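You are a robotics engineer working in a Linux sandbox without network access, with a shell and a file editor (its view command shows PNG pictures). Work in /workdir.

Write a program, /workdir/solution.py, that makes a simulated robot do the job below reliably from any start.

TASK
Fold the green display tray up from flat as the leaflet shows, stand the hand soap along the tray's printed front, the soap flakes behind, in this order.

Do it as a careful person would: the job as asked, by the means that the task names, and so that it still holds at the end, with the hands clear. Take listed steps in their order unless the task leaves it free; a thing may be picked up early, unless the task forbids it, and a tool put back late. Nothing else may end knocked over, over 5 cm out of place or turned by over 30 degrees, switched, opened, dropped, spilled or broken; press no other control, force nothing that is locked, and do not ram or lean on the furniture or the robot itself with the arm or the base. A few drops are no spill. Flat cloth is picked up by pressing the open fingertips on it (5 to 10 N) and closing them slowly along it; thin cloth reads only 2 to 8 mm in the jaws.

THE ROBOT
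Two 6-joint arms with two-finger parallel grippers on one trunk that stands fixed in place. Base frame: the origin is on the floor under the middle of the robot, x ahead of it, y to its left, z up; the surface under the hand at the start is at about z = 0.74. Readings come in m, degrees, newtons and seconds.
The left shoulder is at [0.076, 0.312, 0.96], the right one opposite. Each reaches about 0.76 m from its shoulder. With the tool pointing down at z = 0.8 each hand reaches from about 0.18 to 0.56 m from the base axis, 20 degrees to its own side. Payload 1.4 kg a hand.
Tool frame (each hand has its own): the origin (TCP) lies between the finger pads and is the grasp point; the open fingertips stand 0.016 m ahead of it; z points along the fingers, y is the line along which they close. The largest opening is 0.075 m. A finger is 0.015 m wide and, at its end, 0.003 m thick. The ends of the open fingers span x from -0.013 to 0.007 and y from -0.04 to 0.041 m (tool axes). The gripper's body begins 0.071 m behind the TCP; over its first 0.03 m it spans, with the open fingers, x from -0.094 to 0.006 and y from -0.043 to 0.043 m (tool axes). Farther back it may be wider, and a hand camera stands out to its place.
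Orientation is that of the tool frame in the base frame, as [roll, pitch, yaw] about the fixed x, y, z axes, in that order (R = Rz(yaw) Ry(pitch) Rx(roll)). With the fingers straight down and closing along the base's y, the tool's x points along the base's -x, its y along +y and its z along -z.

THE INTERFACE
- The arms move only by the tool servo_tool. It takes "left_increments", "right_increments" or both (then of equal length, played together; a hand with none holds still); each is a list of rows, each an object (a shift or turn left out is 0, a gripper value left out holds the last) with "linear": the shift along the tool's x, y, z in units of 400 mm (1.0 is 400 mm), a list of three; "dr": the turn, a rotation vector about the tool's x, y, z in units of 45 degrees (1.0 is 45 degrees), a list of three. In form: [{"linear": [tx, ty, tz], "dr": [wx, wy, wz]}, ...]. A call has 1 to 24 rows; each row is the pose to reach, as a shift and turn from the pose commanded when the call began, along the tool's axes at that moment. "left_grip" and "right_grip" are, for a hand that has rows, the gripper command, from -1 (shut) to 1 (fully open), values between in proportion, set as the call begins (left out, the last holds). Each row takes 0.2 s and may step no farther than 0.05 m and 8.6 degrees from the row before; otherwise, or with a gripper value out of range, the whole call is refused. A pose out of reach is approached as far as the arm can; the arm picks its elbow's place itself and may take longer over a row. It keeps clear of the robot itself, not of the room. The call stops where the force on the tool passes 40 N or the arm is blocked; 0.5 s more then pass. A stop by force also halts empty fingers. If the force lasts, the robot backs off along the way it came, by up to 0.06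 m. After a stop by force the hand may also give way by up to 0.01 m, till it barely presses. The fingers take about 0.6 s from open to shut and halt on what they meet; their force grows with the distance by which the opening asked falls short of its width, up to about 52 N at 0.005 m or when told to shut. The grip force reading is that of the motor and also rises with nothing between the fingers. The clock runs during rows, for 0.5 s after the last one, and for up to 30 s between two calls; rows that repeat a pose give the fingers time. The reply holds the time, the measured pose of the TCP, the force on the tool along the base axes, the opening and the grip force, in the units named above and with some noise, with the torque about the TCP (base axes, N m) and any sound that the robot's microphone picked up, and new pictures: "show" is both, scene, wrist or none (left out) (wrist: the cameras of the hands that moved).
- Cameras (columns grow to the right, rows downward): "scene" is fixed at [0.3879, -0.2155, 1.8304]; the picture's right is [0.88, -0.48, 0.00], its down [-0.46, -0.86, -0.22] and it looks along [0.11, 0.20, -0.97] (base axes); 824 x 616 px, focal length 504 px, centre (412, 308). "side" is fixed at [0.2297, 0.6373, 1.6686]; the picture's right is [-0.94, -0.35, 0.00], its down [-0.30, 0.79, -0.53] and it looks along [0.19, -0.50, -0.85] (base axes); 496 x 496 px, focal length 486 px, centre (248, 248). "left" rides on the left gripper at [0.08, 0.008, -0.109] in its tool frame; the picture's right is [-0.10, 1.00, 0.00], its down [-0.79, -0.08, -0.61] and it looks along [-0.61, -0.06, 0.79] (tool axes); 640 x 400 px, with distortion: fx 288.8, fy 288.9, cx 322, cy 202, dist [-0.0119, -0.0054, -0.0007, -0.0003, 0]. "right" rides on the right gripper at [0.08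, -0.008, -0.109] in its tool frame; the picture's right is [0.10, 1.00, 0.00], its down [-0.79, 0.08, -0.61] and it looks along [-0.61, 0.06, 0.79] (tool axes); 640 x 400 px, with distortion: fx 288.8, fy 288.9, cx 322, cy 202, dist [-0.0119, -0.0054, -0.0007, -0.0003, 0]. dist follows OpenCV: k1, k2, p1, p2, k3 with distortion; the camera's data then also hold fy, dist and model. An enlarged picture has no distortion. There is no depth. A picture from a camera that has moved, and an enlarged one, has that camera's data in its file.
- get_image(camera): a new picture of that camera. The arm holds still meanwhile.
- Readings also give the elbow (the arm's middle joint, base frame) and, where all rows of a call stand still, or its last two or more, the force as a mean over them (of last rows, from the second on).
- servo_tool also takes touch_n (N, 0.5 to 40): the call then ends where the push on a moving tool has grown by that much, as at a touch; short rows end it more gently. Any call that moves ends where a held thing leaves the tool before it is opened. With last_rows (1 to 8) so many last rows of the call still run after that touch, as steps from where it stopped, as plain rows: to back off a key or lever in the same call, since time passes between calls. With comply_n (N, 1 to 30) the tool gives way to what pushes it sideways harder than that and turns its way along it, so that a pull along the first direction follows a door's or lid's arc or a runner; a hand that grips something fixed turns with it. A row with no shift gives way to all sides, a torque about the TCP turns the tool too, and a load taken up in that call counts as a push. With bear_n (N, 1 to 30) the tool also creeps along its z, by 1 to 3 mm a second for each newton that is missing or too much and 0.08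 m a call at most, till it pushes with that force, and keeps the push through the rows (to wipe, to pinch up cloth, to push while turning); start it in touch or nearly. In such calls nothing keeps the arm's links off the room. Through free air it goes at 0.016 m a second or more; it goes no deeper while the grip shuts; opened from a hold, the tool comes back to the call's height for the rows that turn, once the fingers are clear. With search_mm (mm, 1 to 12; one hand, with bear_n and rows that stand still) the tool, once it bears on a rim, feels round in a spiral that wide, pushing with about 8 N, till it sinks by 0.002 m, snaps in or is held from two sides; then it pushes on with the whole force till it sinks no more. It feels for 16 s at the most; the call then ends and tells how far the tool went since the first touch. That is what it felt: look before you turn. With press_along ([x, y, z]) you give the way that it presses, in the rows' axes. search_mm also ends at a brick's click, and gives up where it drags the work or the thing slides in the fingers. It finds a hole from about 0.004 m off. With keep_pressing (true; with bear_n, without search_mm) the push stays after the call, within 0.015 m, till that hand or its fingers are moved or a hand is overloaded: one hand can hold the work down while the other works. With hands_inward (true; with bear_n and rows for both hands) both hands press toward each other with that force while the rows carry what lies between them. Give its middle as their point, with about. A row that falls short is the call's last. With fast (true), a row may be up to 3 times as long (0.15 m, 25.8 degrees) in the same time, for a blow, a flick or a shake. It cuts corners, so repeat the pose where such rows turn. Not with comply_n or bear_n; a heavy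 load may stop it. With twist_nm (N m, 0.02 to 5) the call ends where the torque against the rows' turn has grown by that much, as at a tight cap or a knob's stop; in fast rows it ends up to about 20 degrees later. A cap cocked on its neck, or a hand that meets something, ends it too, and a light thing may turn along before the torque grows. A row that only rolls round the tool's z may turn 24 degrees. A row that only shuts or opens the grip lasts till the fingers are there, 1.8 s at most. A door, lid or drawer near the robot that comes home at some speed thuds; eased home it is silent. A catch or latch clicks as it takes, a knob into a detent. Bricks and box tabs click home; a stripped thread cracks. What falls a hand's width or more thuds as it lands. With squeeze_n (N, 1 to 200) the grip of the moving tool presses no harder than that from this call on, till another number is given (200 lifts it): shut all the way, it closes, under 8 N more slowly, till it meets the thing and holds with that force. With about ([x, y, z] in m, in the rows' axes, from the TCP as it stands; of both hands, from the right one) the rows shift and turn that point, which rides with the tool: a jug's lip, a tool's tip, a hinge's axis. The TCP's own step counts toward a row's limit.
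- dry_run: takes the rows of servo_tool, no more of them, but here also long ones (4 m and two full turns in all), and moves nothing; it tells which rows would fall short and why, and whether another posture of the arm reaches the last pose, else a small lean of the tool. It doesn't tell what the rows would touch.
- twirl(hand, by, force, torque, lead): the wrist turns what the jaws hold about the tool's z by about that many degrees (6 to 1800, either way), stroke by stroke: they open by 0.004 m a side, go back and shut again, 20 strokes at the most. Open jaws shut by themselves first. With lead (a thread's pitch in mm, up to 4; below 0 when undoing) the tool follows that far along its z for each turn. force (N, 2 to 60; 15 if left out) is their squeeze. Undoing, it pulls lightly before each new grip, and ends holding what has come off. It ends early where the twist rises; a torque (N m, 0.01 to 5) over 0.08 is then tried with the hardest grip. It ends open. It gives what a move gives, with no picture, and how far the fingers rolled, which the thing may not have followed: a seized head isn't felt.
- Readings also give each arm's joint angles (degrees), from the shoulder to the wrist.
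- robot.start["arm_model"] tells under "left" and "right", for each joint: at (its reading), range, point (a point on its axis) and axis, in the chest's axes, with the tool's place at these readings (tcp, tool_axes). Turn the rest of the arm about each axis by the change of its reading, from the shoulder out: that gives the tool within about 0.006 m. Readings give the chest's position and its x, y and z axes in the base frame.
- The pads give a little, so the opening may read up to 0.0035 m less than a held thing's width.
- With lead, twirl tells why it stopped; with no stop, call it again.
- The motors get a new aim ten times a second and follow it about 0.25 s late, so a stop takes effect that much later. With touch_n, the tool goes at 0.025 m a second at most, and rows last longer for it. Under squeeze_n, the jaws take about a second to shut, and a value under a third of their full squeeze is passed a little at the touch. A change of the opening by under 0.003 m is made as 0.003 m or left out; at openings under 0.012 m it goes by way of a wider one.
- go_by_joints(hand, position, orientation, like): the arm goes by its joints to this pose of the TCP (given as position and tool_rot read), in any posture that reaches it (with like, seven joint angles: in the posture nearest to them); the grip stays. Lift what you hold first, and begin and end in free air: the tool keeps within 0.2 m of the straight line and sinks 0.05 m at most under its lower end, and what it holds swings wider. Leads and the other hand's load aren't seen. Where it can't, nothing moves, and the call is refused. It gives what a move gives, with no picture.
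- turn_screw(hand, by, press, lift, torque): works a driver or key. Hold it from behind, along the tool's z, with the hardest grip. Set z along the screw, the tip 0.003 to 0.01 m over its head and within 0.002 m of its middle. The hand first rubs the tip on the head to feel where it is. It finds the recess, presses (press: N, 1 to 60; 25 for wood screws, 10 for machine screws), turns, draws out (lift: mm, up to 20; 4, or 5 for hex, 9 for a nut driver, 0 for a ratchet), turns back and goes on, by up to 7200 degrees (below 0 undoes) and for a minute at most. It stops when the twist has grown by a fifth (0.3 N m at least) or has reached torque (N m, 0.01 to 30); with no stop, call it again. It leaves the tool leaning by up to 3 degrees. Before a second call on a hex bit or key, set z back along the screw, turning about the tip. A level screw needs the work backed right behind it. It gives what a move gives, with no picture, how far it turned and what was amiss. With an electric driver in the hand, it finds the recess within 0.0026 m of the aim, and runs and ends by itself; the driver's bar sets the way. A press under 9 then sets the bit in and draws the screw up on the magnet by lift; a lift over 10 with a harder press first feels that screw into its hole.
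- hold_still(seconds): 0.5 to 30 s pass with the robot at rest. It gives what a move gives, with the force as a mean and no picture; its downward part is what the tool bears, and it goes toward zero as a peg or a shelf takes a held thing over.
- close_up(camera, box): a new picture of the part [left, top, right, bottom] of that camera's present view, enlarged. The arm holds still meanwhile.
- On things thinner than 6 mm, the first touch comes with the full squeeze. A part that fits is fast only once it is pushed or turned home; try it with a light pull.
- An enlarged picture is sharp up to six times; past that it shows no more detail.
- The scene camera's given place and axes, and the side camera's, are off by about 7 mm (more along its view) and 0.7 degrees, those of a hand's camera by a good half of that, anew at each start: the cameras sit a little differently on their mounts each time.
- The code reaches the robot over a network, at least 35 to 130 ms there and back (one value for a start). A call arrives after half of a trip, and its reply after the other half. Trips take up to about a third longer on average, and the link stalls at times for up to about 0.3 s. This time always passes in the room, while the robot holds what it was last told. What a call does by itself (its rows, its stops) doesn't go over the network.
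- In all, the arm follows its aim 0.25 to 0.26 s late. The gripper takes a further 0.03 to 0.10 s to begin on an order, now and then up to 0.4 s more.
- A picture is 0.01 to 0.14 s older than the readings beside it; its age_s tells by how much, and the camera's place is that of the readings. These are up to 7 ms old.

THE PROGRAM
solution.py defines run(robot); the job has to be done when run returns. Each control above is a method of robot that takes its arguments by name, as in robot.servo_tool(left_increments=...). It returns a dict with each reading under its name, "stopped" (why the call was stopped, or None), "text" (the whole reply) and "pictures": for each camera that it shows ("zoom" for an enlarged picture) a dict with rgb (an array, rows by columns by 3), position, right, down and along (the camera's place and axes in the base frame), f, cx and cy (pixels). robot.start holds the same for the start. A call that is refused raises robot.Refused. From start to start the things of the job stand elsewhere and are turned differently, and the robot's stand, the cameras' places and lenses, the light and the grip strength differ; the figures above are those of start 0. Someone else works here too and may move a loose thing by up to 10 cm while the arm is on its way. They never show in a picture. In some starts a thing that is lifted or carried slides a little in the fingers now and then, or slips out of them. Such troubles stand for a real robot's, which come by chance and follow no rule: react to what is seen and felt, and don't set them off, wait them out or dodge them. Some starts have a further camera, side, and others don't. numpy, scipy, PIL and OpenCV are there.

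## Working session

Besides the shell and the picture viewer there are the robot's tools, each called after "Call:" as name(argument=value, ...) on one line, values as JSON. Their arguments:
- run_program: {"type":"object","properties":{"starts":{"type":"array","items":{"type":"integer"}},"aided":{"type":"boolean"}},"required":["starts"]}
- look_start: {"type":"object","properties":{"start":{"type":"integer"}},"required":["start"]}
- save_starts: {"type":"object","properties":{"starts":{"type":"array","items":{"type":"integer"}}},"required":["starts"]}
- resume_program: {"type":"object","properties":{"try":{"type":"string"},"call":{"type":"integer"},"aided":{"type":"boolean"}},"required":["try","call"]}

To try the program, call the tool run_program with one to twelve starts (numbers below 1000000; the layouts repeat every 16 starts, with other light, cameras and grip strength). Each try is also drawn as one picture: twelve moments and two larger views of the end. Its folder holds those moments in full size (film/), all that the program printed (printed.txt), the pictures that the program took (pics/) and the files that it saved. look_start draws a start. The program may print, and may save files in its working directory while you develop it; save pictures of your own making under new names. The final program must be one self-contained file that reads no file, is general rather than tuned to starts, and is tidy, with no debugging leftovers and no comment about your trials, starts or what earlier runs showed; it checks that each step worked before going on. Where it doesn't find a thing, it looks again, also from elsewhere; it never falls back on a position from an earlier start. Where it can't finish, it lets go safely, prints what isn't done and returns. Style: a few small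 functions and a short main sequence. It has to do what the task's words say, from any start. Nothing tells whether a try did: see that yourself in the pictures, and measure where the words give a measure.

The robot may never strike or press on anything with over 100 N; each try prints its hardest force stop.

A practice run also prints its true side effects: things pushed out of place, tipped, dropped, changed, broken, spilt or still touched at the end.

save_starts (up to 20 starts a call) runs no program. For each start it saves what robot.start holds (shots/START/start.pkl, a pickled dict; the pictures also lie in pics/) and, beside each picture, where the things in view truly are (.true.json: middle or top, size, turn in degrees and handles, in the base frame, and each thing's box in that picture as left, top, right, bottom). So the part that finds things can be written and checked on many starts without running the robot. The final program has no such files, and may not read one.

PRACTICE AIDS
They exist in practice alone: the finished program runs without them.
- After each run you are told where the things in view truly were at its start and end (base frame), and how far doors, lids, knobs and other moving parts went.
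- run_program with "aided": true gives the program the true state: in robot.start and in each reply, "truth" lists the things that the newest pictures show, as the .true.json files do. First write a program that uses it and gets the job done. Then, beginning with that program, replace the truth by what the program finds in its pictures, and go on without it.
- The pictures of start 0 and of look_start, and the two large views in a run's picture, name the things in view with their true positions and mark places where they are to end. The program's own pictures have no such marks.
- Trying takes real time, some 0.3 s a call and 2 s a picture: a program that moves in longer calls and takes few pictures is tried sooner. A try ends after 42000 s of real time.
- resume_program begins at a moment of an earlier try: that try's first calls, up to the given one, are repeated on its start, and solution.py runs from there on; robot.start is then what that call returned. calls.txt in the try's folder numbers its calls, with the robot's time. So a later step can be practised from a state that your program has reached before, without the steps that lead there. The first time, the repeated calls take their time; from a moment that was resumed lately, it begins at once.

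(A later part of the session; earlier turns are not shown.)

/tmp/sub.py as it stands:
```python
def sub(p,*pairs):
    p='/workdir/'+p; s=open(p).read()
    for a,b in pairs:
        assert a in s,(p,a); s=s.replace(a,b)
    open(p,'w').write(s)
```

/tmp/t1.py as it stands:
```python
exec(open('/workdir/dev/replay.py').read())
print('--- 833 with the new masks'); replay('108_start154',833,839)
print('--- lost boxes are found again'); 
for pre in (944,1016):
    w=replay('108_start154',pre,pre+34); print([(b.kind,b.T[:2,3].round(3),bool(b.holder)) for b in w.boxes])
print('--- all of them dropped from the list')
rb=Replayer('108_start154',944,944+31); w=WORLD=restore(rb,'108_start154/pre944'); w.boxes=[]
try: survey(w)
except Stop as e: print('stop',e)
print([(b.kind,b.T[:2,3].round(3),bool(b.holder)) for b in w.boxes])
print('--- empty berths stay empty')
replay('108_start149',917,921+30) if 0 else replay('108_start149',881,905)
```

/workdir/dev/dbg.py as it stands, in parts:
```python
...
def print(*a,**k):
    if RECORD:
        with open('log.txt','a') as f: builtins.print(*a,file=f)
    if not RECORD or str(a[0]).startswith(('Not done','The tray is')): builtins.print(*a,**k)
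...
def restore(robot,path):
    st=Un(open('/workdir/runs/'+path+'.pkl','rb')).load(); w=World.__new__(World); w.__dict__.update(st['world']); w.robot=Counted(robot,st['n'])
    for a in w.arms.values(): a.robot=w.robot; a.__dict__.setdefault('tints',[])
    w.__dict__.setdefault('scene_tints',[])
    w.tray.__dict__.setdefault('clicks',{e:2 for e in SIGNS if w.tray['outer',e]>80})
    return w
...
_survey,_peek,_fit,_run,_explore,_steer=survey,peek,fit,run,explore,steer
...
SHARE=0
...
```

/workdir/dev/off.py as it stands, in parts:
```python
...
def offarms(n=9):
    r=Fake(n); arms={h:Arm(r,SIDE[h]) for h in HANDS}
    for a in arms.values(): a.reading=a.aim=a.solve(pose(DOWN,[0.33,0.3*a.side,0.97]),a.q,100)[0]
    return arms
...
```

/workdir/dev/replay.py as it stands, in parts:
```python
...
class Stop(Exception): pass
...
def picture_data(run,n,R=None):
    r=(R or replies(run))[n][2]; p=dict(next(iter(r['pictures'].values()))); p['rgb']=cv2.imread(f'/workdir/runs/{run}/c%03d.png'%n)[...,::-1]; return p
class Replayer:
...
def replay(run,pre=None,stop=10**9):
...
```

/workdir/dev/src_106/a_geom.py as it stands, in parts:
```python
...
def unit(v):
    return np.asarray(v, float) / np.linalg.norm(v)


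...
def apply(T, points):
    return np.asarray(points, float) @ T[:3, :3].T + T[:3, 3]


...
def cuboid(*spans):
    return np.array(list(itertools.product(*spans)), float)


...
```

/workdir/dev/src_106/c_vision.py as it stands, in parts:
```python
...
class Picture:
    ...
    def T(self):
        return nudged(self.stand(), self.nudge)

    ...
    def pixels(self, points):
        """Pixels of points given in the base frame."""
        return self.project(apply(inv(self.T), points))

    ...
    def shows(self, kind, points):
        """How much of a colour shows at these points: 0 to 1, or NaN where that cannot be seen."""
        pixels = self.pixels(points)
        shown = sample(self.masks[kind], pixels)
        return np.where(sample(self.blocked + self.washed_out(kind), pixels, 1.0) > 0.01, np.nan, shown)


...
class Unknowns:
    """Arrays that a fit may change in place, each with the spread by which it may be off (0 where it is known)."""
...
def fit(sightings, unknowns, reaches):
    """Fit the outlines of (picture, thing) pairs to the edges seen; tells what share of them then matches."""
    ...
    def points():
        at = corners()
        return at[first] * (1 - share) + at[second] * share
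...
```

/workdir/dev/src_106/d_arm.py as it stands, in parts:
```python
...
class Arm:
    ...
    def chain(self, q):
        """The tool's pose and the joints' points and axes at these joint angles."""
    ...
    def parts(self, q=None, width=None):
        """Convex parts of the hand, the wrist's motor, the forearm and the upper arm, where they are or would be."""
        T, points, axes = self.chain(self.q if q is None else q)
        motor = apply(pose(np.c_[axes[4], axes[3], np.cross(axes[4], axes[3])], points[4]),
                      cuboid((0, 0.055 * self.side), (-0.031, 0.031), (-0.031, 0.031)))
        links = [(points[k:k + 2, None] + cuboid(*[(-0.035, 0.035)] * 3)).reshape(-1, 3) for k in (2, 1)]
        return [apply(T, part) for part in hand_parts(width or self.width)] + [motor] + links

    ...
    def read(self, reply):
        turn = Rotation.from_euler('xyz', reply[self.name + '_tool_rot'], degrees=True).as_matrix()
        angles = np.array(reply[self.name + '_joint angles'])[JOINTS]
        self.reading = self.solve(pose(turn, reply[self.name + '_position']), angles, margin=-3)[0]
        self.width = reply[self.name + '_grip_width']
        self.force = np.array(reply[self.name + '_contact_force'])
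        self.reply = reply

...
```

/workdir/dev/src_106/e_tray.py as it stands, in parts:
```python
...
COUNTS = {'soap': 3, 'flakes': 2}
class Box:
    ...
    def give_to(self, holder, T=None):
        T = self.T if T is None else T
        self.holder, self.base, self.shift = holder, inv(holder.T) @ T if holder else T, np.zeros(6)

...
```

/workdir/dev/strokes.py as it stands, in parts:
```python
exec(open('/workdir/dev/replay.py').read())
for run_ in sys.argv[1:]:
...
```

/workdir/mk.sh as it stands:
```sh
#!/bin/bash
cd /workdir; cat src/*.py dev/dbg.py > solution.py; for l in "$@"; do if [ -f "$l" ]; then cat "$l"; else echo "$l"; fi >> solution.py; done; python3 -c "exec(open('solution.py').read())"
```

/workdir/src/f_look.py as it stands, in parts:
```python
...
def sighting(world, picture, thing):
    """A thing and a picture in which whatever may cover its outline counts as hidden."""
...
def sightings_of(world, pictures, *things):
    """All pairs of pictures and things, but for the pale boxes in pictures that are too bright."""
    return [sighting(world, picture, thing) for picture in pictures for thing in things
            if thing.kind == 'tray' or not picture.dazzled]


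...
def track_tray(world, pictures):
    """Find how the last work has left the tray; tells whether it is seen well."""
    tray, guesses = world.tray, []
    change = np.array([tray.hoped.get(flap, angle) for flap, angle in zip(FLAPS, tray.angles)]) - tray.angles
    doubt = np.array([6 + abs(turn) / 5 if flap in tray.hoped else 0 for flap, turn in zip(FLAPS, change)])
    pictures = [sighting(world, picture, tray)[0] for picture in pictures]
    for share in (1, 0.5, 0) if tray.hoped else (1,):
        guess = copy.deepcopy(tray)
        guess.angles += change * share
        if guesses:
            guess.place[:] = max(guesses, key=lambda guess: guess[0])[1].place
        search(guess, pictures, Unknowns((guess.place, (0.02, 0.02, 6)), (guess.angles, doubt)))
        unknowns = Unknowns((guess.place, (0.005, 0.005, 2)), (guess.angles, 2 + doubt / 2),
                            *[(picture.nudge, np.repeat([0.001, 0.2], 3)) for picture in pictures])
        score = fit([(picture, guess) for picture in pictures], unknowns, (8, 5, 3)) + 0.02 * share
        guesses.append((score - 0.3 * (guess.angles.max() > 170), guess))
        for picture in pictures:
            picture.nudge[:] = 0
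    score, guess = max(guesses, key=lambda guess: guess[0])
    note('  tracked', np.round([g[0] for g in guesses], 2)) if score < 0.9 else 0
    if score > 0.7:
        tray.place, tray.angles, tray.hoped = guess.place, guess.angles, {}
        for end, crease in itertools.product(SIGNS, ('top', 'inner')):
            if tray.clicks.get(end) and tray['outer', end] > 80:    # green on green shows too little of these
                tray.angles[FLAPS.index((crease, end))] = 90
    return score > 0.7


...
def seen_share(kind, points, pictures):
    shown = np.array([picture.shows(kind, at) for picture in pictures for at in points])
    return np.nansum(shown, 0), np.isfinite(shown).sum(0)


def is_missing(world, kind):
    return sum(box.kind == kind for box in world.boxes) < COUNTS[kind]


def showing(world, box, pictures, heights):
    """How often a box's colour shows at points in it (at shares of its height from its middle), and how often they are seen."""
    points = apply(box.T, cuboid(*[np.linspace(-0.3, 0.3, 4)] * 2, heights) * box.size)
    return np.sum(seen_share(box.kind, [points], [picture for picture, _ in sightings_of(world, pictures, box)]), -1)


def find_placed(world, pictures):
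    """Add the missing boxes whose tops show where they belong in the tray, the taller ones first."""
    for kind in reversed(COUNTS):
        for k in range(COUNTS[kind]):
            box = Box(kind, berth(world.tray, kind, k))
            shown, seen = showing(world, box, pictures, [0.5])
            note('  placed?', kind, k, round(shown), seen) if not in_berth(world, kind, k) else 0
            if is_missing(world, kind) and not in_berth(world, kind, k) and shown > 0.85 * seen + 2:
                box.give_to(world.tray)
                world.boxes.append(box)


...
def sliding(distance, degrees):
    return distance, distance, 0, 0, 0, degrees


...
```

```bash
cd /workdir && cat > /tmp/t2.py <<'E'
exec(open('/workdir/dev/replay.py').read())
_showing=showing; IM=[]
def showing(world,box,pictures,heights):
    if (box.kind,round(box.T[1,3],2)) in WANT:
        pts=apply(box.T,cuboid(*[np.linspace(-0.3,0.3,4)]*2,heights)*box.size)
        for p,_ in sightings_of(world,pictures,box):
            s=p.shows(box.kind,pts); px=p.pixels(pts); print('   ',box.kind,p.light.shape,np.nansum(s).round(1),np.isfinite(s).sum())
            if not np.isfinite(s).sum(): continue
            im=np.repeat((np.clip(p.light*120,0,255)).astype(np.uint8)[...,None],3,2); im[p.masks[box.kind],0]=255; im[p.blocked>0,2]=200
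            c=px.mean(0).astype(int); x0,y0=max(c[0]-70,0),max(c[1]-70,0); im=cv2.resize(im[y0:y0+140,x0:x0+140],None,fx=3,fy=3,interpolation=0)
            for q,v in zip(px,s): cv2.circle(im,tuple(((q-(x0,y0))*3+1).astype(int)),2,(128,128,128) if np.isnan(v) else (0,255,0) if v>0.5 else (0,255,255),-1)
            IM.append(cv2.copyMakeBorder(im,0,420-im.shape[0],0,420-im.shape[1],0))
    return _showing(world,box,pictures,heights)
WANT=[('flakes',0.05)]
replay('108_start154',833,839)
cv2.imwrite('v/t2.png',np.hstack(IM))
E
python3 /tmp/t2.py 2>&1 | cut -c1-200
```

```text
    flakes (400, 640) 8.0 8
    flakes (616, 824) 12.4 35
  there flakes [0.3602 0.0479] 20 43.0
stop 840
```

View /workdir/v/t2.png

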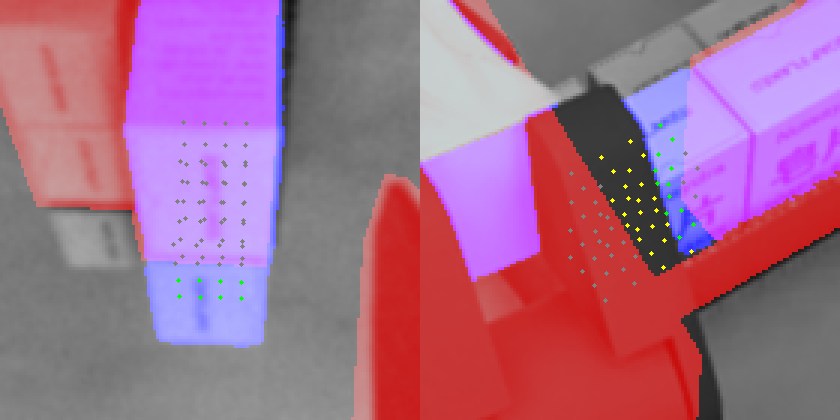

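```bash
cd /workdir && cat > /tmp/t3.py <<'E'
exec(open('/workdir/dev/replay.py').read())
_sp=scene_picture; IM=[]
def scene_picture(world):
    p=_sp(world); n=world.robot.n; im=np.ascontiguousarray(picture_data(RUN,n,world.robot.r.R)['rgb'][...,::-1])
    for a in world.arms.values():
        for k,part in enumerate(a.parts()):
            cv2.polylines(im,[cv2.convexHull(p.pixels(part).astype(np.int32))],True,(0,0,255) if k>5 else (0,255,255),1)
        for q in p.pixels(a.chain(a.q)[1]): cv2.circle(im,tuple(q.astype(int)),3,(255,0,0),-1)
    IM.append(cv2.resize(im,(640,int(640*im.shape[0]/im.shape[1])))); raise Stop('ok')
for RUN,pre in (('108_start154',833),('108_start149',881),('108_start157',598),('108_start145',556)): replay(RUN,pre,pre+12)
h=max(i.shape[0] for i in IM); IM=[cv2.copyMakeBorder(i,0,h-i.shape[0],0,0,0) for i in IM]
cv2.imwrite('v/t3.png',np.vstack([np.hstack(IM[:2]),np.hstack(IM[2:])]))
E
python3 /tmp/t3.py 2>&1 | cut -c1-200 | tail -3
```

```text
stop ok
stop ok
stop ok
```

View /workdir/v/t3.png

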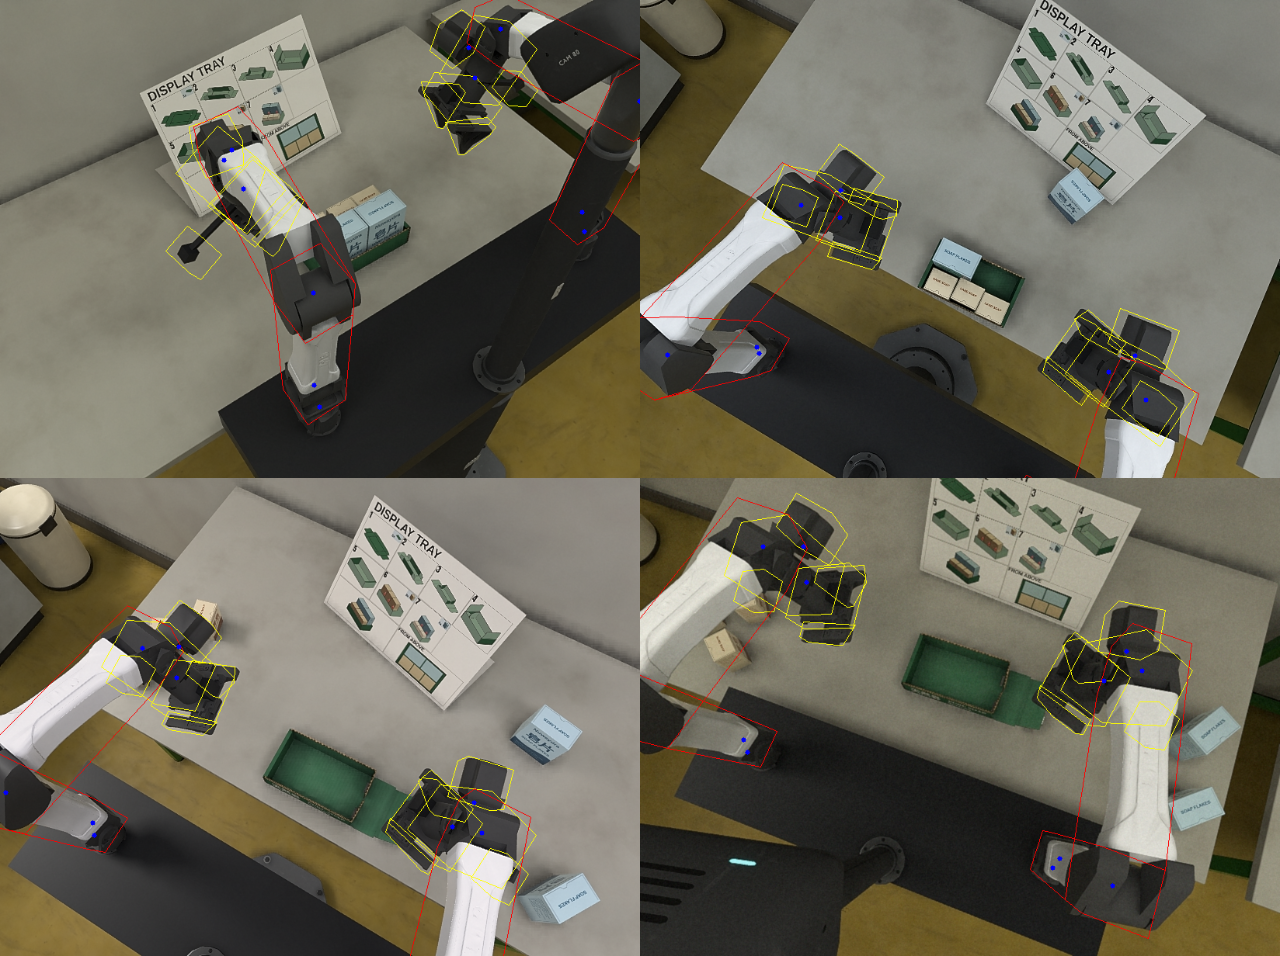

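```bash
cd /workdir && python3 - <<'E'
import sys; sys.path.insert(0,'dev')
from sub import sub
sub('src/d_arm.py',
("""        links = [(points[k:k + 2, None] + cuboid(*[(-0.035, 0.035)] * 3)).reshape(-1, 3) for k in (2, 1)]
""","""        bracket = points[2] + 0.06 * unit(points[2] - 0.3 * points[1] - 0.7 * points[3])
        links = [(np.array(ends)[:, None] + cuboid(*[(-0.035, 0.035)] * 3)).reshape(-1, 3)
                 for ends in ((points[2], bracket, points[3]), points[1:3])]
"""))
sub('src/f_look.py',
("""    return np.sum(seen_share(box.kind, [points], [picture for picture, _ in sightings_of(world, pictures, box)]), -1)
""","""    pictures = [picture for picture, _ in sightings_of(world, pictures, box)]
    for picture in pictures:    # the robot's black parts
        picture.blocked += (picture.light < 0.42) & ~picture.masks['tray'] & ~picture.masks[box.kind]
    return np.sum(seen_share(box.kind, [points], pictures), -1)
"""))
E
sed -i 's/unit(points\[2\] - 0.3 \* points\[1\] - 0.7 \* points\[3\])/unit(np.cross(points[3] - points[2], axes[2]))/' src/d_arm.py
python3 - <<'E'
exec(open('/workdir/dev/off.py').read())
arms=offarms(9); 
for a in (arms.values() if isinstance(arms,dict) else arms[0].values()):
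    T,p,ax=a.chain(a.q); print(a.name,p[1:4].round(3).tolist(),unit(np.cross(p[3]-p[2],ax[2])).round(2))
E
```

```text
left [[0.08, 0.3, 0.96], [0.122, 0.3, 1.221], [0.374, 0.3, 1.21]] [0.04 0.   1.  ]
right [[0.08, -0.3, 0.96], [0.122, -0.3, 1.221], [0.374, -0.3, 1.21]] [ 0.04 -0.    1.  ]
```

```bash
cd /workdir && ./mk.sh; sed -i 's/pre+34/pre+28/; s/944+31/944+28/' /tmp/t1.py; python3 /tmp/t1.py 2>&1 | sed -E 's/ [EWOTI][+-]+[0-9]+\/[0-9]+//g; s/array//g' | cut -c1-260
```

```text
--- 833 with the new masks
[833] 0s 0.387,-0.006,-1 err 9,-5,0.2 s[ 8.5 -4.8  0.   0.2] s[ 8.6 -5.   0.   0.2] s[ 9.5 -5.2  0.   0.2] f[ 8.7 -5.1  0.5  0.2] f[8.2 1.9 0.5 0.2]
--- lost boxes are found again
  tracked [0.88]
  placed? flakes 0 4 4.0
  placed? soap 1 11 14.0
stop 973
[('soap', ([ 0.419, -0.074]), True), ('soap', ([0.421, 0.058]), True), ('flakes', ([ 0.358, -0.053]), True), ('flakes', ([0.374, 0.043]), False)]
  tracked [0.86]
  placed? flakes 0 4 4.0
  placed? soap 1 11 14.0
stop 1045
[('soap', ([ 0.418, -0.075]), True), ('soap', ([0.421, 0.058]), True), ('flakes', ([ 0.357, -0.054]), True), ('flakes', ([0.373, 0.044]), False)]
--- all of them dropped from the list
  tracked [0.34]
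stop diverged at 949: servo_tool for get_image
[]
--- empty berths stay empty
stop 906
```

```bash
cd /workdir && cat > /tmp/t4.py <<'E'
exec(open('/workdir/dev/replay.py').read())
_tt=track_tray; OUT=[]
def note(*a):
    if 'tracked' in a[0] or 'placed' in a[0]: OUT.append(' '.join(map(str,a)).strip())
def track_tray(world,pictures):
    ok=_tt(world,pictures); OUT.append('share %.2f'%SHARE); 
    if not ok: raise Stop('lost')
    return ok
for run_,pre,stop in (('108_start154',708,714),('108_start154',788,794),('108_start154',833,858),('108_start149',881,906),('108_start157',None,None)):
    if pre is None:
        pre=max(int(os.path.basename(p)[3:-4]) for p in glob.glob(f'/workdir/runs/{run_}/pre*.pkl')); stop=pre+7
    rb=Replayer(run_,pre,stop); w=restore(rb,f'{run_}/pre{pre}')
    for k in [k for k,b in enumerate(w.boxes) if b.holder]:
        rb.n=pre; w=WORLD=restore(rb,f'{run_}/pre{pre}'); b=w.boxes.pop(k); OUT.clear()
        try: _survey(w)
        except Stop as e: pass
        builtins.print(run_,pre,b.kind,b.T[:2,3].round(2),OUT,len(w.boxes))
E
python3 /tmp/t4.py 2>&1 | cut -c1-220
```

```text
108_start154 708 soap [ 0.42 -0.01] ['share 0.92'] 4
108_start154 708 soap [ 0.42 -0.07] ['share 0.93'] 4
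108_start154 788 soap [ 0.42 -0.01] ['tracked [0.82]', 'share 0.80'] 4
108_start154 788 soap [ 0.42 -0.07] ['tracked [0.79]', 'share 0.77'] 4
108_start154 788 soap [0.42 0.06] ['tracked [0.71]', 'share 0.69'] 4
108_start154 788 flakes [0.36 0.05] ['tracked [0.48]', 'share 0.46'] 4
108_start154 833 soap [ 0.42 -0.01] ['share 0.97', 'placed? soap 1 16 19.0'] 4
108_start154 833 soap [ 0.42 -0.07] ['tracked [0.83]', 'share 0.81', 'placed? soap 0 11 16.0'] 5
108_start154 833 soap [0.42 0.06] ['tracked [0.79]', 'share 0.77', 'placed? soap 2 31 38.0'] 5
108_start154 833 flakes [ 0.36 -0.05] ['tracked [0.87]', 'share 0.85', 'placed? flakes 1 59 59.0', 'placed? soap 0 12 17.0'] 5
108_start154 833 flakes [0.36 0.05] ['tracked [0.9]', 'share 0.88', 'placed? flakes 0 49 54.0', 'placed? soap 1 16 19.0'] 4
108_start149 881 soap [0.36 0.06] ['tracked [0.82]', 'share 0.80', 'placed? flakes 1 1 74.0', 'placed? soap 2 61 66.0'] 5
108_start149 881 soap [ 0.36 -0.07] ['tracked [0.89]', 'share 0.87', 'placed? flakes 1 1 74.0', 'placed? soap 0 54 58.0'] 5
108_start149 881 soap [ 0.36 -0.01] ['share 0.99', 'placed? flakes 1 1 74.0', 'placed? soap 1 33 33.0'] 5
108_start149 881 flakes [0.42 0.05] ['tracked [0.56]', 'share 0.54'] 3
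108_start157 931 soap [ 0.35 -0.01] ['share 1.00'] 4
108_start157 931 soap [0.35 0.06] ['tracked [0.81]', 'share 0.79'] 4
108_start157 931 soap [ 0.35 -0.07] ['tracked [0.83]', 'share 0.81'] 4
108_start157 931 flakes [0.41 0.05] ['tracked [0.84]', 'share 0.82'] 4
108_start157 931 flakes [ 0.41 -0.05] ['tracked [0.82]', 'share 0.80'] 4
```

```bash
cd /workdir && python3 - <<'E'
import sys; sys.path.insert(0,'dev')
from sub import sub
sub('src/f_look.py',
("""    pictures = [sighting(world, picture, tray)[0] for picture in pictures]
    for share in""","""    pictures = [sighting(world, picture, tray)[0] for picture in pictures]
    for picture, kind in itertools.product(pictures, COUNTS):
        if is_missing(world, kind):     # it may cover the tray
            picture.blocked += cv2.dilate(cv2.erode(np.uint8(picture.masks[kind]), np.ones((5, 5))), np.ones((7, 7)))
    for share in"""),
("""shown > 0.85 * seen + 2:
                box.give_to(world.tray)
                world.boxes.append(box)
""","""shown > 0.65 * seen + 2:
                box.give_to(world.tray)
                world.boxes.append(box)
                fit(sightings_of(world, pictures, box), Unknowns((box.shift, sliding(0.005, 4))), (8, 5, 3))
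                note('  placed at', (box.shift[:2] * 1000).round(), box.shift[5].round())
"""),
("showing(world, box, pictures, [0.5])","showing(world, box, pictures, (0.35, 0.5))"))
E
./mk.sh; python3 /tmp/t4.py 2>&1 | sed "s/'share[^,]*', //; s/placed//g; s/'//g" | cut -c1-200
```

```text
108_start154 708 soap [ 0.42 -0.01] [share 0.99] 4
108_start154 708 soap [ 0.42 -0.07] [share 0.99] 4
108_start154 788 soap [ 0.42 -0.01] [tracked [0.82], share 0.80] 4
108_start154 788 soap [ 0.42 -0.07] [share 0.92] 4
108_start154 788 soap [0.42 0.06] [tracked [0.8], share 0.78] 4
108_start154 788 flakes [0.36 0.05] [tracked [0.8], share 0.78] 3
108_start154 833 soap [ 0.42 -0.01] [? soap 1 26 29.0,  at [-4.  1.] -0.0] 5
108_start154 833 soap [ 0.42 -0.07] [? soap 0 25 30.0,  at [-4.  3.] -1.0] 5
108_start154 833 soap [0.42 0.06] [? soap 2 65 73.0,  at [-5. -2.] 0.0] 5
108_start154 833 flakes [ 0.36 -0.05] [? flakes 1 115 115.0,  at [-0.  2.] 1.0] 5
108_start154 833 flakes [0.36 0.05] [? flakes 0 91 96.0,  at [ 1. -8.] -1.0, ? soap 1 26 28.0,  at [-4.  0.] -0.0] 5
108_start149 881 soap [0.36 0.06] [? flakes 1 1 139.0, ? soap 2 128 133.0,  at [ 0. -9.] -1.0] 5
108_start149 881 soap [ 0.36 -0.07] [? flakes 1 2 139.0, ? soap 0 106 110.0,  at [3. 4.] -1.0] 5
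108_start149 881 soap [ 0.36 -0.01] [? flakes 1 1 139.0, ? soap 1 65 65.0,  at [8. 1.] -0.0] 5
108_start149 881 flakes [0.42 0.05] [? flakes 0 234 234.0,  at [ 1. -1.] 0.0, ? flakes 1 0 137.0] 5
108_start157 931 soap [ 0.35 -0.01] [share 1.00] 4
108_start157 931 soap [0.35 0.06] [share 1.00] 4
108_start157 931 soap [ 0.35 -0.07] [share 0.99] 4
108_start157 931 flakes [0.41 0.05] [share 0.97] 4
108_start157 931 flakes [ 0.41 -0.05] [share 0.97] 4
```

```bash
cd /workdir && rm -rf dev/src_108 && cp -r src dev/src_108 && for d in runs/108_*; do case $d in *154|*149) ;; *) rm -f $d/c*.png;; esac; done; rm -rf runs/107_* runs/101_* runs/106_*; du -sh runs; ./mk.sh
```

```text
406M	runs
```

Call:
run_program(starts=[154,149,152,155,156,158,159,160,161,164,166,167], aided=true)

```text
start 154: the program ran to its end; ended at 2084 s after 920 calls; force stops 1, the hardest at 40 N; side effects: none; picture: runs/109_start154/film.png
truly, at the start (base frame, m): green display tray middle [0.355, 0.002, 0.741], turned 105.0 degrees; hand soap box middle [0.447, 0.439, 0.78], turned -80.0 degrees; hand soap box middle [0.263, 0.311, 0.78], turned 17.0 degrees; hand soap box middle [0.411, 0.234, 0.78], turned 113.0 degrees; soap flakes box middle [0.563, -0.036, 0.802], turned 62.0 degrees; soap flakes box middle [0.333, -0.319, 0.802], turned -144.0 degrees; green display tray right inner wall middle [0.306, 0.19, 0.741], turned to 0.0 degrees (shut 90.0, open 0.0); green display tray right wall top middle [0.313, 0.162, 0.741], turned to 0.0 degrees (shut 90.0, open 0.0); green display tray left back ear middle [0.305, -0.148, 0.741], turned to 0.0 degrees (shut 90.0, open 0.0); green display tray right outer wall middle [0.321, 0.133, 0.741], turned to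 0.0 degrees (shut 90.0, open 0.0); green display tray right front ear middle [0.405, 0.152, 0.741], turned to 0.0 degrees (shut 90.0, open 0.0); green display tray left outer wall middle [0.39, -0.128, 0.741], turned to 0.0 degrees (shut 90.0, open 0.0); green display tray back wall middle [0.27, -0.02, 0.741], turned to 0.0 degrees (shut 90.0, open 0.0); green display tray left wall top middle [0.397, -0.157, 0.741], turned to 0.0 degrees (shut 90.0, open 0.0); green display tray left inner wall middle [0.405, -0.186, 0.741], turned to 0.0 degrees (shut 90.0, open 0.0); green display tray right back ear middle [0.238, 0.108, 0.741], turned to 0.0 degrees (shut 90.0, open 0.0)
truly, at the end (base frame, m): green display tray middle [0.379, -0.003, 0.741], turned 89.0 degrees; hand soap box middle [0.414, 0.062, 0.783], turned 89.0 degrees; hand soap box middle [0.412, -0.072, 0.783], turned -91.0 degrees; hand soap box middle [0.412, -0.008, 0.783], turned 89.0 degrees; soap flakes box middle [0.35, -0.053, 0.805], turned 89.0 degrees; soap flakes box middle [0.359, 0.048, 0.805], turned -92.0 degrees; green display tray left wall top middle [0.377, -0.108, 0.795], turned to 88.2 degrees (shut 90.0, open 0.0); green display tray left outer wall middle [0.377, -0.112, 0.768], turned to 89.5 degrees (shut 90.0, open 0.0); green display tray left back ear middle [0.343, -0.107, 0.767], turned to 89.5 degrees (shut 90.0, open 0.0); green display tray left inner wall middle [0.377, -0.105, 0.769], turned to 91.1 degrees (shut 90.0, open 0.0); green display tray right wall top middle [0.382, 0.102, 0.794], turned to 93.5 degrees (shut 90.0, open 0.0); green display tray left front ear middle [0.412, -0.109, 0.767], turned to 89.5 degrees (shut 90.0, open 0.0); green display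 tray right back ear middle [0.347, 0.103, 0.767], turned to 89.5 degrees (shut 90.0, open 0.0); green display tray right outer wall middle [0.382, 0.105, 0.768], turned to 89.5 degrees (shut 90.0, open 0.0); green display tray right inner wall middle [0.382, 0.098, 0.768], turned to 85.7 degrees (shut 90.0, open 0.0); green display tray right front ear middle [0.417, 0.101, 0.767], turned to 89.5 degrees (shut 90.0, open 0.0)
truly, parts that move: green display tray right inner wall turns from 90 (shut) to 0 (open) degrees: 0 at the start, -0.3 to 109.9 on the way, 85.7 at the end; green display tray right wall top turns from 90 (shut) to 0 (open) degrees: 0 at the start, -0.3 to 95 on the way, 93.5 at the end; green display tray left back ear turns from 90 (shut) to 0 (open) degrees: 0 at the start, -4.2 to 164.4 on the way, 89.5 at the end; green display tray right outer wall turns from 90 (shut) to 0 (open) degrees: 0 at the start, -0.1 to 90.5 on the way, 89.5 at the end; green display tray right front ear turns from 90 (shut) to 0 (open) degrees: 0 at the start, -6 to 172 on the way, 89.5 at the end; green display tray left outer wall turns from 90 (shut) to 0 (open) degrees: 0 at the start, -0.1 to 90.5 on the way, 89.5 at the end; green display tray back wall turns from 90 (shut) to 0 (open) degrees: 0 at the start, 0 to 137.7 on the way, 89.8 at the end; green display tray left wall top turns from 90 (shut) to 0 (open) degrees: 0 at the start, -0.5 to 89.5 on the way, 88.2 at the end
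The tray is folded and filled.

start 149: the program ran to its end; ended at 2027 s after 885 calls; force stops 0; side effects: none; picture: runs/109_start149/film.png
truly, at the start (base frame, m): green display tray middle [0.484, 0.096, 0.741], turned -95.0 degrees; hand soap box middle [0.556, 0.49, 0.78], turned -2.0 degrees; hand soap box middle [0.672, 0.389, 0.78], turned 81.0 degrees; hand soap box middle [0.625, 0.278, 0.78], turned 4.0 degrees; soap flakes box middle [0.449, -0.255, 0.802], turned -98.0 degrees; soap flakes box middle [0.698, -0.195, 0.802], turned 97.0 degrees; green display tray right front ear middle [0.387, -0.029, 0.741], turned to 0.0 degrees (shut 90.0, open 0.0); green display tray right inner wall middle [0.469, -0.098, 0.741], turned to 0.0 degrees (shut 90.0, open 0.0); green display tray right wall top middle [0.471, -0.068, 0.741], turned to 0.0 degrees (shut 90.0, open 0.0); green display tray left front ear middle [0.408, 0.234, 0.741], turned to 0.0 degrees (shut 90.0, open 0.0); green display tray right outer wall middle [0.473, -0.039, 0.741], turned to 0.0 degrees (shut 90.0, open 0.0); green display tray front wall middle [0.396, 0.103, 0.741], turned to 0.0 degrees (shut 90.0, open 0.0); green display tray left outer wall middle [0.495, 0.231, 0.741], turned to 0.0 degrees (shut 90.0, open 0.0); green display tray left wall top middle [0.497, 0.26, 0.741], turned to 0.0 degrees (shut 90.0, open 0.0); green display tray left inner wall middle [0.499, 0.29, 0.741], turned to 0.0 degrees (shut 90.0, open 0.0); green display tray right back ear middle [0.56, -0.042, 0.741], turned to 0.0 degrees (shut 90.0, open 0.0)
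truly, at the end (base frame, m): green display tray middle [0.414, -0.006, 0.741], turned -91.0 degrees; hand soap box middle [0.38, -0.009, 0.783], turned -92.0 degrees; hand soap box middle [0.38, -0.073, 0.783], turned -91.0 degrees; hand soap box middle [0.382, 0.058, 0.783], turned -91.0 degrees; soap flakes box middle [0.447, 0.044, 0.805], turned -92.0 degrees; soap flakes box middle [0.444, -0.058, 0.805], turned 88.0 degrees; green display tray left wall top middle [0.416, 0.099, 0.794], turned to 93.4 degrees (shut 90.0, open 0.0); green display tray right wall top middle [0.412, -0.111, 0.794], turned to 94.7 degrees (shut 90.0, open 0.0); green display tray left outer wall middle [0.416, 0.103, 0.768], turned to 89.5 degrees (shut 90.0, open 0.0); green display tray left front ear middle [0.382, 0.1, 0.767], turned to 89.5 degrees (shut 90.0, open 0.0); green display tray left inner wall middle [0.416, 0.096, 0.768], turned to 85.8 degrees (shut 90.0, open 0.0); green display tray left back ear middle [0.451, 0.099, 0.767], turned to 89.5 degrees (shut 90.0, open 0.0); green display tray right outer wall middle [0.412, -0.114, 0.768], turned to 89.5 degrees (shut 90.0, open 0.0); green display tray right front ear middle [0.378, -0.11, 0.767], turned to 89.5 degrees (shut 90.0, open 0.0); green display tray right inner wall middle [0.412, -0.107, 0.768], turned to 84.5 degrees (shut 90.0, open 0.0); green display tray right back ear middle [0.446, -0.112, 0.767], turned to 89.5 degrees (shut 90.0, open 0.0)
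truly, parts that move: green display tray right front ear turns from 90 (shut) to 0 (open) degrees: 0 at the start, -4.7 to 172 on the way, 89.5 at the end; green display tray right inner wall turns from 90 (shut) to 0 (open) degrees: 0 at the start, 0 to 96.9 on the way, 84.5 at the end; green display tray right wall top turns from 90 (shut) to 0 (open) degrees: 0 at the start, -0.3 to 98 on the way, 94.7 at the end; green display tray left front ear turns from 90 (shut) to 0 (open) degrees: 0 at the start, -4.7 to 172 on the way, 89.5 at the end; green display tray right outer wall turns from 90 (shut) to 0 (open) degrees: 0 at the start, -0.1 to 90.3 on the way, 89.5 at the end; green display tray front wall turns from 90 (shut) to 0 (open) degrees: 0 at the start, 0 to 138 on the way, 90.2 at the end; green display tray left outer wall turns from 90 (shut) to 0 (open) degrees: 0 at the start, -0.1 to 89.9 on the way, 89.5 at the end; green display tray left wall top turns from 90 (shut) to 0 (open) degrees: 0 at the start, -0.4 to 95 on the way, 93.4 at the end
The tray is folded and filled.

start 152: the program ran to its end; ended at 1800 s after 817 calls; force stops 0; side effects: none; picture: runs/109_start152/film.png
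truly, at the start (base frame, m): green display tray middle [0.489, -0.07, 0.741], turned 89.0 degrees; hand soap box middle [0.328, 0.37, 0.78], turned -32.0 degrees; hand soap box middle [0.494, 0.279, 0.78], turned -84.0 degrees; hand soap box middle [0.339, 0.166, 0.78], turned -36.0 degrees; soap flakes box middle [0.318, -0.257, 0.802], turned 5.0 degrees; soap flakes box middle [0.495, -0.41, 0.802], turned -109.0 degrees; green display tray right back ear middle [0.405, 0.064, 0.741], turned to 0.0 degrees (shut 90.0, open 0.0); green display tray left back ear middle [0.4, -0.2, 0.741], turned to 0.0 degrees (shut 90.0, open 0.0); green display tray right wall top middle [0.492, 0.095, 0.741], turned to 0.0 degrees (shut 90.0, open 0.0); green display tray back wall middle [0.401, -0.068, 0.741], turned to 0.0 degrees (shut 90.0, open 0.0); green display tray right outer wall middle [0.492, 0.065, 0.741], turned to 0.0 degrees (shut 90.0, open 0.0); green display tray right inner wall middle [0.493, 0.125, 0.741], turned to 0.0 degrees (shut 90.0, open 0.0); green display tray left outer wall middle [0.486, -0.204, 0.741], turned to 0.0 degrees (shut 90.0, open 0.0); green display tray left wall top middle [0.486, -0.234, 0.741], turned to 0.0 degrees (shut 90.0, open 0.0); green display tray left inner wall middle [0.485, -0.264, 0.741], turned to 0.0 degrees (shut 90.0, open 0.0); green display tray right front ear middle [0.578, 0.061, 0.741], turned to 0.0 degrees (shut 90.0, open 0.0)
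truly, at the end (base frame, m): green display tray middle [0.383, -0.015, 0.741], turned 86.0 degrees; hand soap box middle [0.416, -0.022, 0.783], turned -95.0 degrees; hand soap box middle [0.421, 0.049, 0.783], turned 85.0 degrees; hand soap box middle [0.412, -0.085, 0.783], turned -95.0 degrees; soap flakes box middle [0.356, -0.062, 0.805], turned 86.0 degrees; soap flakes box middle [0.365, 0.031, 0.805], turned -94.0 degrees; green display tray left wall top middle [0.376, -0.12, 0.795], turned to 87.0 degrees (shut 90.0, open 0.0); green display tray right wall top middle [0.391, 0.09, 0.795], turned to 88.8 degrees (shut 90.0, open 0.0); green display tray left outer wall middle [0.375, -0.123, 0.768], turned to 89.5 degrees (shut 90.0, open 0.0); green display tray left back ear middle [0.341, -0.118, 0.767], turned to 89.5 degrees (shut 90.0, open 0.0); green display tray left inner wall middle [0.376, -0.116, 0.769], turned to 92.2 degrees (shut 90.0, open 0.0); green display tray right outer wall middle [0.391, 0.093, 0.768], turned to 89.5 degrees (shut 90.0, open 0.0); green display tray right back ear middle [0.356, 0.092, 0.767], turned to 89.5 degrees (shut 90.0, open 0.0); green display tray right inner wall middle [0.39, 0.086, 0.769], turned to 90.4 degrees (shut 90.0, open 0.0); green display tray left front ear middle [0.41, -0.123, 0.767], turned to 89.5 degrees (shut 90.0, open 0.0); green display tray right front ear middle [0.425, 0.087, 0.767], turned to 89.5 degrees (shut 90.0, open 0.0)
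truly, parts that move: green display tray right back ear turns from 90 (shut) to 0 (open) degrees: 0 at the start, -4.7 to 172 on the way, 89.5 at the end; green display tray left back ear turns from 90 (shut) to 0 (open) degrees: 0 at the start, -4.7 to 172 on the way, 89.5 at the end; green display tray right wall top turns from 90 (shut) to 0 (open) degrees: 0 at the start, -0.4 to 90.1 on the way, 88.8 at the end; green display tray back wall turns from 90 (shut) to 0 (open) degrees: 0 at the start, 0 to 138 on the way, 89.6 at the end; green display tray right outer wall turns from 90 (shut) to 0 (open) degrees: 0 at the start, -0.1 to 90.4 on the way, 89.5 at the end; green display tray right inner wall turns from 90 (shut) to 0 (open) degrees: 0 at the start, 0 to 108.6 on the way, 90.4 at the end; green display tray left outer wall turns from 90 (shut) to 0 (open) degrees: 0 at the start, -0.1 to 90.5 on the way, 89.5 at the end; green display tray left wall top turns from 90 (shut) to 0 (open) degrees: 0 at the start, -0.5 to 88.5 on the way, 87 at the end
The tray is folded and filled.

start 155: the program ran to its end; ended at 1785 s after 779 calls; force stops 0; side effects: none; picture: runs/109_start155/film.png
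truly, at the start (base frame, m): green display tray middle [0.447, -0.097, 0.741], turned 72.0 degrees; hand soap box middle [0.422, 0.413, 0.78], turned -158.0 degrees; hand soap box middle [0.537, 0.287, 0.78], turned 42.0 degrees; hand soap box middle [0.636, 0.243, 0.78], turned 170.0 degrees; soap flakes box middle [0.344, -0.389, 0.802], turned -139.0 degrees; soap flakes box middle [0.486, -0.369, 0.802], turned 128.0 degrees; green display tray left back ear middle [0.324, -0.196, 0.741], turned to 0.0 degrees (shut 90.0, open 0.0); green display tray back wall middle [0.363, -0.07, 0.741], turned to 0.0 degrees (shut 90.0, open 0.0); green display tray left outer wall middle [0.406, -0.225, 0.741], turned to 0.0 degrees (shut 90.0, open 0.0); green display tray left wall top middle [0.397, -0.254, 0.741], turned to 0.0 degrees (shut 90.0, open 0.0); green display tray left inner wall middle [0.388, -0.282, 0.741], turned to 0.0 degrees (shut 90.0, open 0.0); green display tray left front ear middle [0.489, -0.249, 0.741], turned to 0.0 degrees (shut 90.0, open 0.0); green display tray right back ear middle [0.404, 0.056, 0.741], turned to 0.0 degrees (shut 90.0, open 0.0); green display tray front wall middle [0.531, -0.123, 0.741], turned to 0.0 degrees (shut 90.0, open 0.0); green display tray right outer wall middle [0.488, 0.032, 0.741], turned to 0.0 degrees (shut 90.0, open 0.0); green display tray right wall top middle [0.497, 0.061, 0.741], turned to 0.0 degrees (shut 90.0, open 0.0)
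truly, at the end (base frame, m): green display tray middle [0.384, -0.009, 0.741], turned 89.0 degrees; hand soap box middle [0.415, -0.075, 0.783], turned 90.0 degrees; hand soap box middle [0.417, -0.012, 0.783], turned -90.0 degrees; hand soap box middle [0.419, 0.055, 0.783], turned 89.0 degrees; soap flakes box middle [0.355, -0.059, 0.805], turned -91.0 degrees; soap flakes box middle [0.359, 0.04, 0.805], turned -91.0 degrees; green display tray left wall top middle [0.382, -0.114, 0.794], turned to 93.7 degrees (shut 90.0, open 0.0); green display tray right wall top middle [0.385, 0.096, 0.794], turned to 92.7 degrees (shut 90.0, open 0.0); green display tray left outer wall middle [0.382, -0.117, 0.768], turned to 89.5 degrees (shut 90.0, open 0.0); green display tray left back ear middle [0.348, -0.113, 0.767], turned to 89.5 degrees (shut 90.0, open 0.0); green display tray left inner wall middle [0.383, -0.11, 0.768], turned to 85.6 degrees (shut 90.0, open 0.0); green display tray right back ear middle [0.351, 0.097, 0.767], turned to 89.5 degrees (shut 90.0, open 0.0); green display tray right outer wall middle [0.385, 0.1, 0.768], turned to 89.5 degrees (shut 90.0, open 0.0); green display tray right inner wall middle [0.385, 0.093, 0.768], turned to 86.5 degrees (shut 90.0, open 0.0); green display tray left front ear middle [0.417, -0.114, 0.767], turned to 89.5 degrees (shut 90.0, open 0.0); green display tray right front ear middle [0.42, 0.096, 0.767], turned to 89.5 degrees (shut 90.0, open 0.0)
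truly, parts that move: green display tray left back ear turns from 90 (shut) to 0 (open) degrees: 0 at the start, -3.7 to 172 on the way, 89.5 at the end; green display tray back wall turns from 90 (shut) to 0 (open) degrees: 0 at the start, 0 to 137.3 on the way, 89.9 at the end; green display tray left outer wall turns from 90 (shut) to 0 (open) degrees: 0 at the start, -0.1 to 90.1 on the way, 89.5 at the end; green display tray left wall top turns from 90 (shut) to 0 (open) degrees: 0 at the start, -0.5 to 98.1 on the way, 93.7 at the end; green display tray left inner wall turns from 90 (shut) to 0 (open) degrees: 0 at the start, 0 to 107.3 on the way, 85.6 at the end; green display tray left front ear turns from 90 (shut) to 0 (open) degrees: 0 at the start, -7.9 to 172 on the way, 89.5 at the end; green display tray right back ear turns from 90 (shut) to 0 (open) degrees: 0 at the start, -3.7 to 172 on the way, 89.5 at the end; green display tray front wall turns from 90 (shut) to 0 (open) degrees: 0 at the start, 0 to 140.2 on the way, 89.4 at the end
The tray is folded and filled.

start 156: the program ran to its end; ended at 1826 s after 821 calls; force stops 0; side effects: none; picture: runs/109_start156/film.png
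truly, at the start (base frame, m): green display tray middle [0.451, -0.103, 0.741], turned 107.0 degrees; hand soap box middle [0.424, 0.277, 0.78], turned -45.0 degrees; hand soap box middle [0.553, 0.211, 0.78], turned 27.0 degrees; hand soap box middle [0.559, 0.118, 0.78], turned -78.0 degrees; soap flakes box middle [0.478, -0.506, 0.802], turned -36.0 degrees; soap flakes box middle [0.543, -0.374, 0.802], turned -57.0 degrees; green display tray left back ear middle [0.407, -0.255, 0.741], turned to 0.0 degrees (shut 90.0, open 0.0); green display tray right inner wall middle [0.394, 0.083, 0.741], turned to 0.0 degrees (shut 90.0, open 0.0); green display tray left inner wall middle [0.508, -0.289, 0.741], turned to 0.0 degrees (shut 90.0, open 0.0)
truly, at the end (base frame, m): green display tray middle [0.376, -0.004, 0.741], turned 91.0 degrees; hand soap box middle [0.41, -0.07, 0.783], turned -90.0 degrees; hand soap box middle [0.407, -0.006, 0.783], turned -90.0 degrees; hand soap box middle [0.409, 0.063, 0.783], turned -90.0 degrees; soap flakes box middle [0.353, 0.046, 0.805], turned 90.0 degrees; soap flakes box middle [0.347, -0.055, 0.805], turned 90.0 degrees; green display tray right wall top middle [0.375, 0.102, 0.794], turned to 92.8 degrees (shut 90.0, open 0.0); green display tray left wall top middle [0.377, -0.109, 0.794], turned to 94.2 degrees (shut 90.0, open 0.0); green display tray right outer wall middle [0.375, 0.105, 0.768], turned to 89.5 degrees (shut 90.0, open 0.0); green display tray right back ear middle [0.34, 0.101, 0.767], turned to 89.5 degrees (shut 90.0, open 0.0); green display tray left outer wall middle [0.377, -0.112, 0.768], turned to 89.5 degrees (shut 90.0, open 0.0); green display tray left back ear middle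 [0.343, -0.109, 0.767], turned to 89.5 degrees (shut 90.0, open 0.0); green display tray left inner wall middle [0.377, -0.105, 0.768], turned to 85.0 degrees (shut 90.0, open 0.0); green display tray left front ear middle [0.412, -0.108, 0.767], turned to 89.5 degrees (shut 90.0, open 0.0); green display tray back wall middle [0.314, -0.004, 0.768], turned to 90.0 degrees (shut 90.0, open 0.0); green display tray front wall middle [0.438, -0.003, 0.768], turned to 89.4 degrees (shut 90.0, open 0.0)
truly, parts that move: green display tray left back ear turns from 90 (shut) to 0 (open) degrees: 0 at the start, -3.9 to 172 on the way, 89.5 at the end; green display tray right inner wall turns from 90 (shut) to 0 (open) degrees: 0 at the start, 0 to 108.6 on the way, 86.5 at the end; green display tray left inner wall turns from 90 (shut) to 0 (open) degrees: 0 at the start, -0.1 to 96.5 on the way, 85 at the end; green display tray right wall top turns from 90 (shut) to 0 (open) degrees: 0 at the start, -0.3 to 93.4 on the way, 92.8 at the end; green display tray right front ear turns from 90 (shut) to 0 (open) degrees: 0 at the start, -8.1 to 172 on the way, 89.5 at the end; green display tray right outer wall turns from 90 (shut) to 0 (open) degrees: 0 at the start, -0.1 to 89.9 on the way, 89.5 at the end; green display tray right back ear turns from 90 (shut) to 0 (open) degrees: 0 at the start, -3.9 to 167.8 on the way, 89.5 at the end; green display tray left wall top turns from 90 (shut) to 0 (open) degrees: 0 at the start, -0.3 to 95.1 on the way, 94.2 at the end
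The tray is folded and filled.

start 158: the program ran to its end; ended at 2298 s after 988 calls; force stops 0; side effects: none; picture: runs/109_start158/film.png
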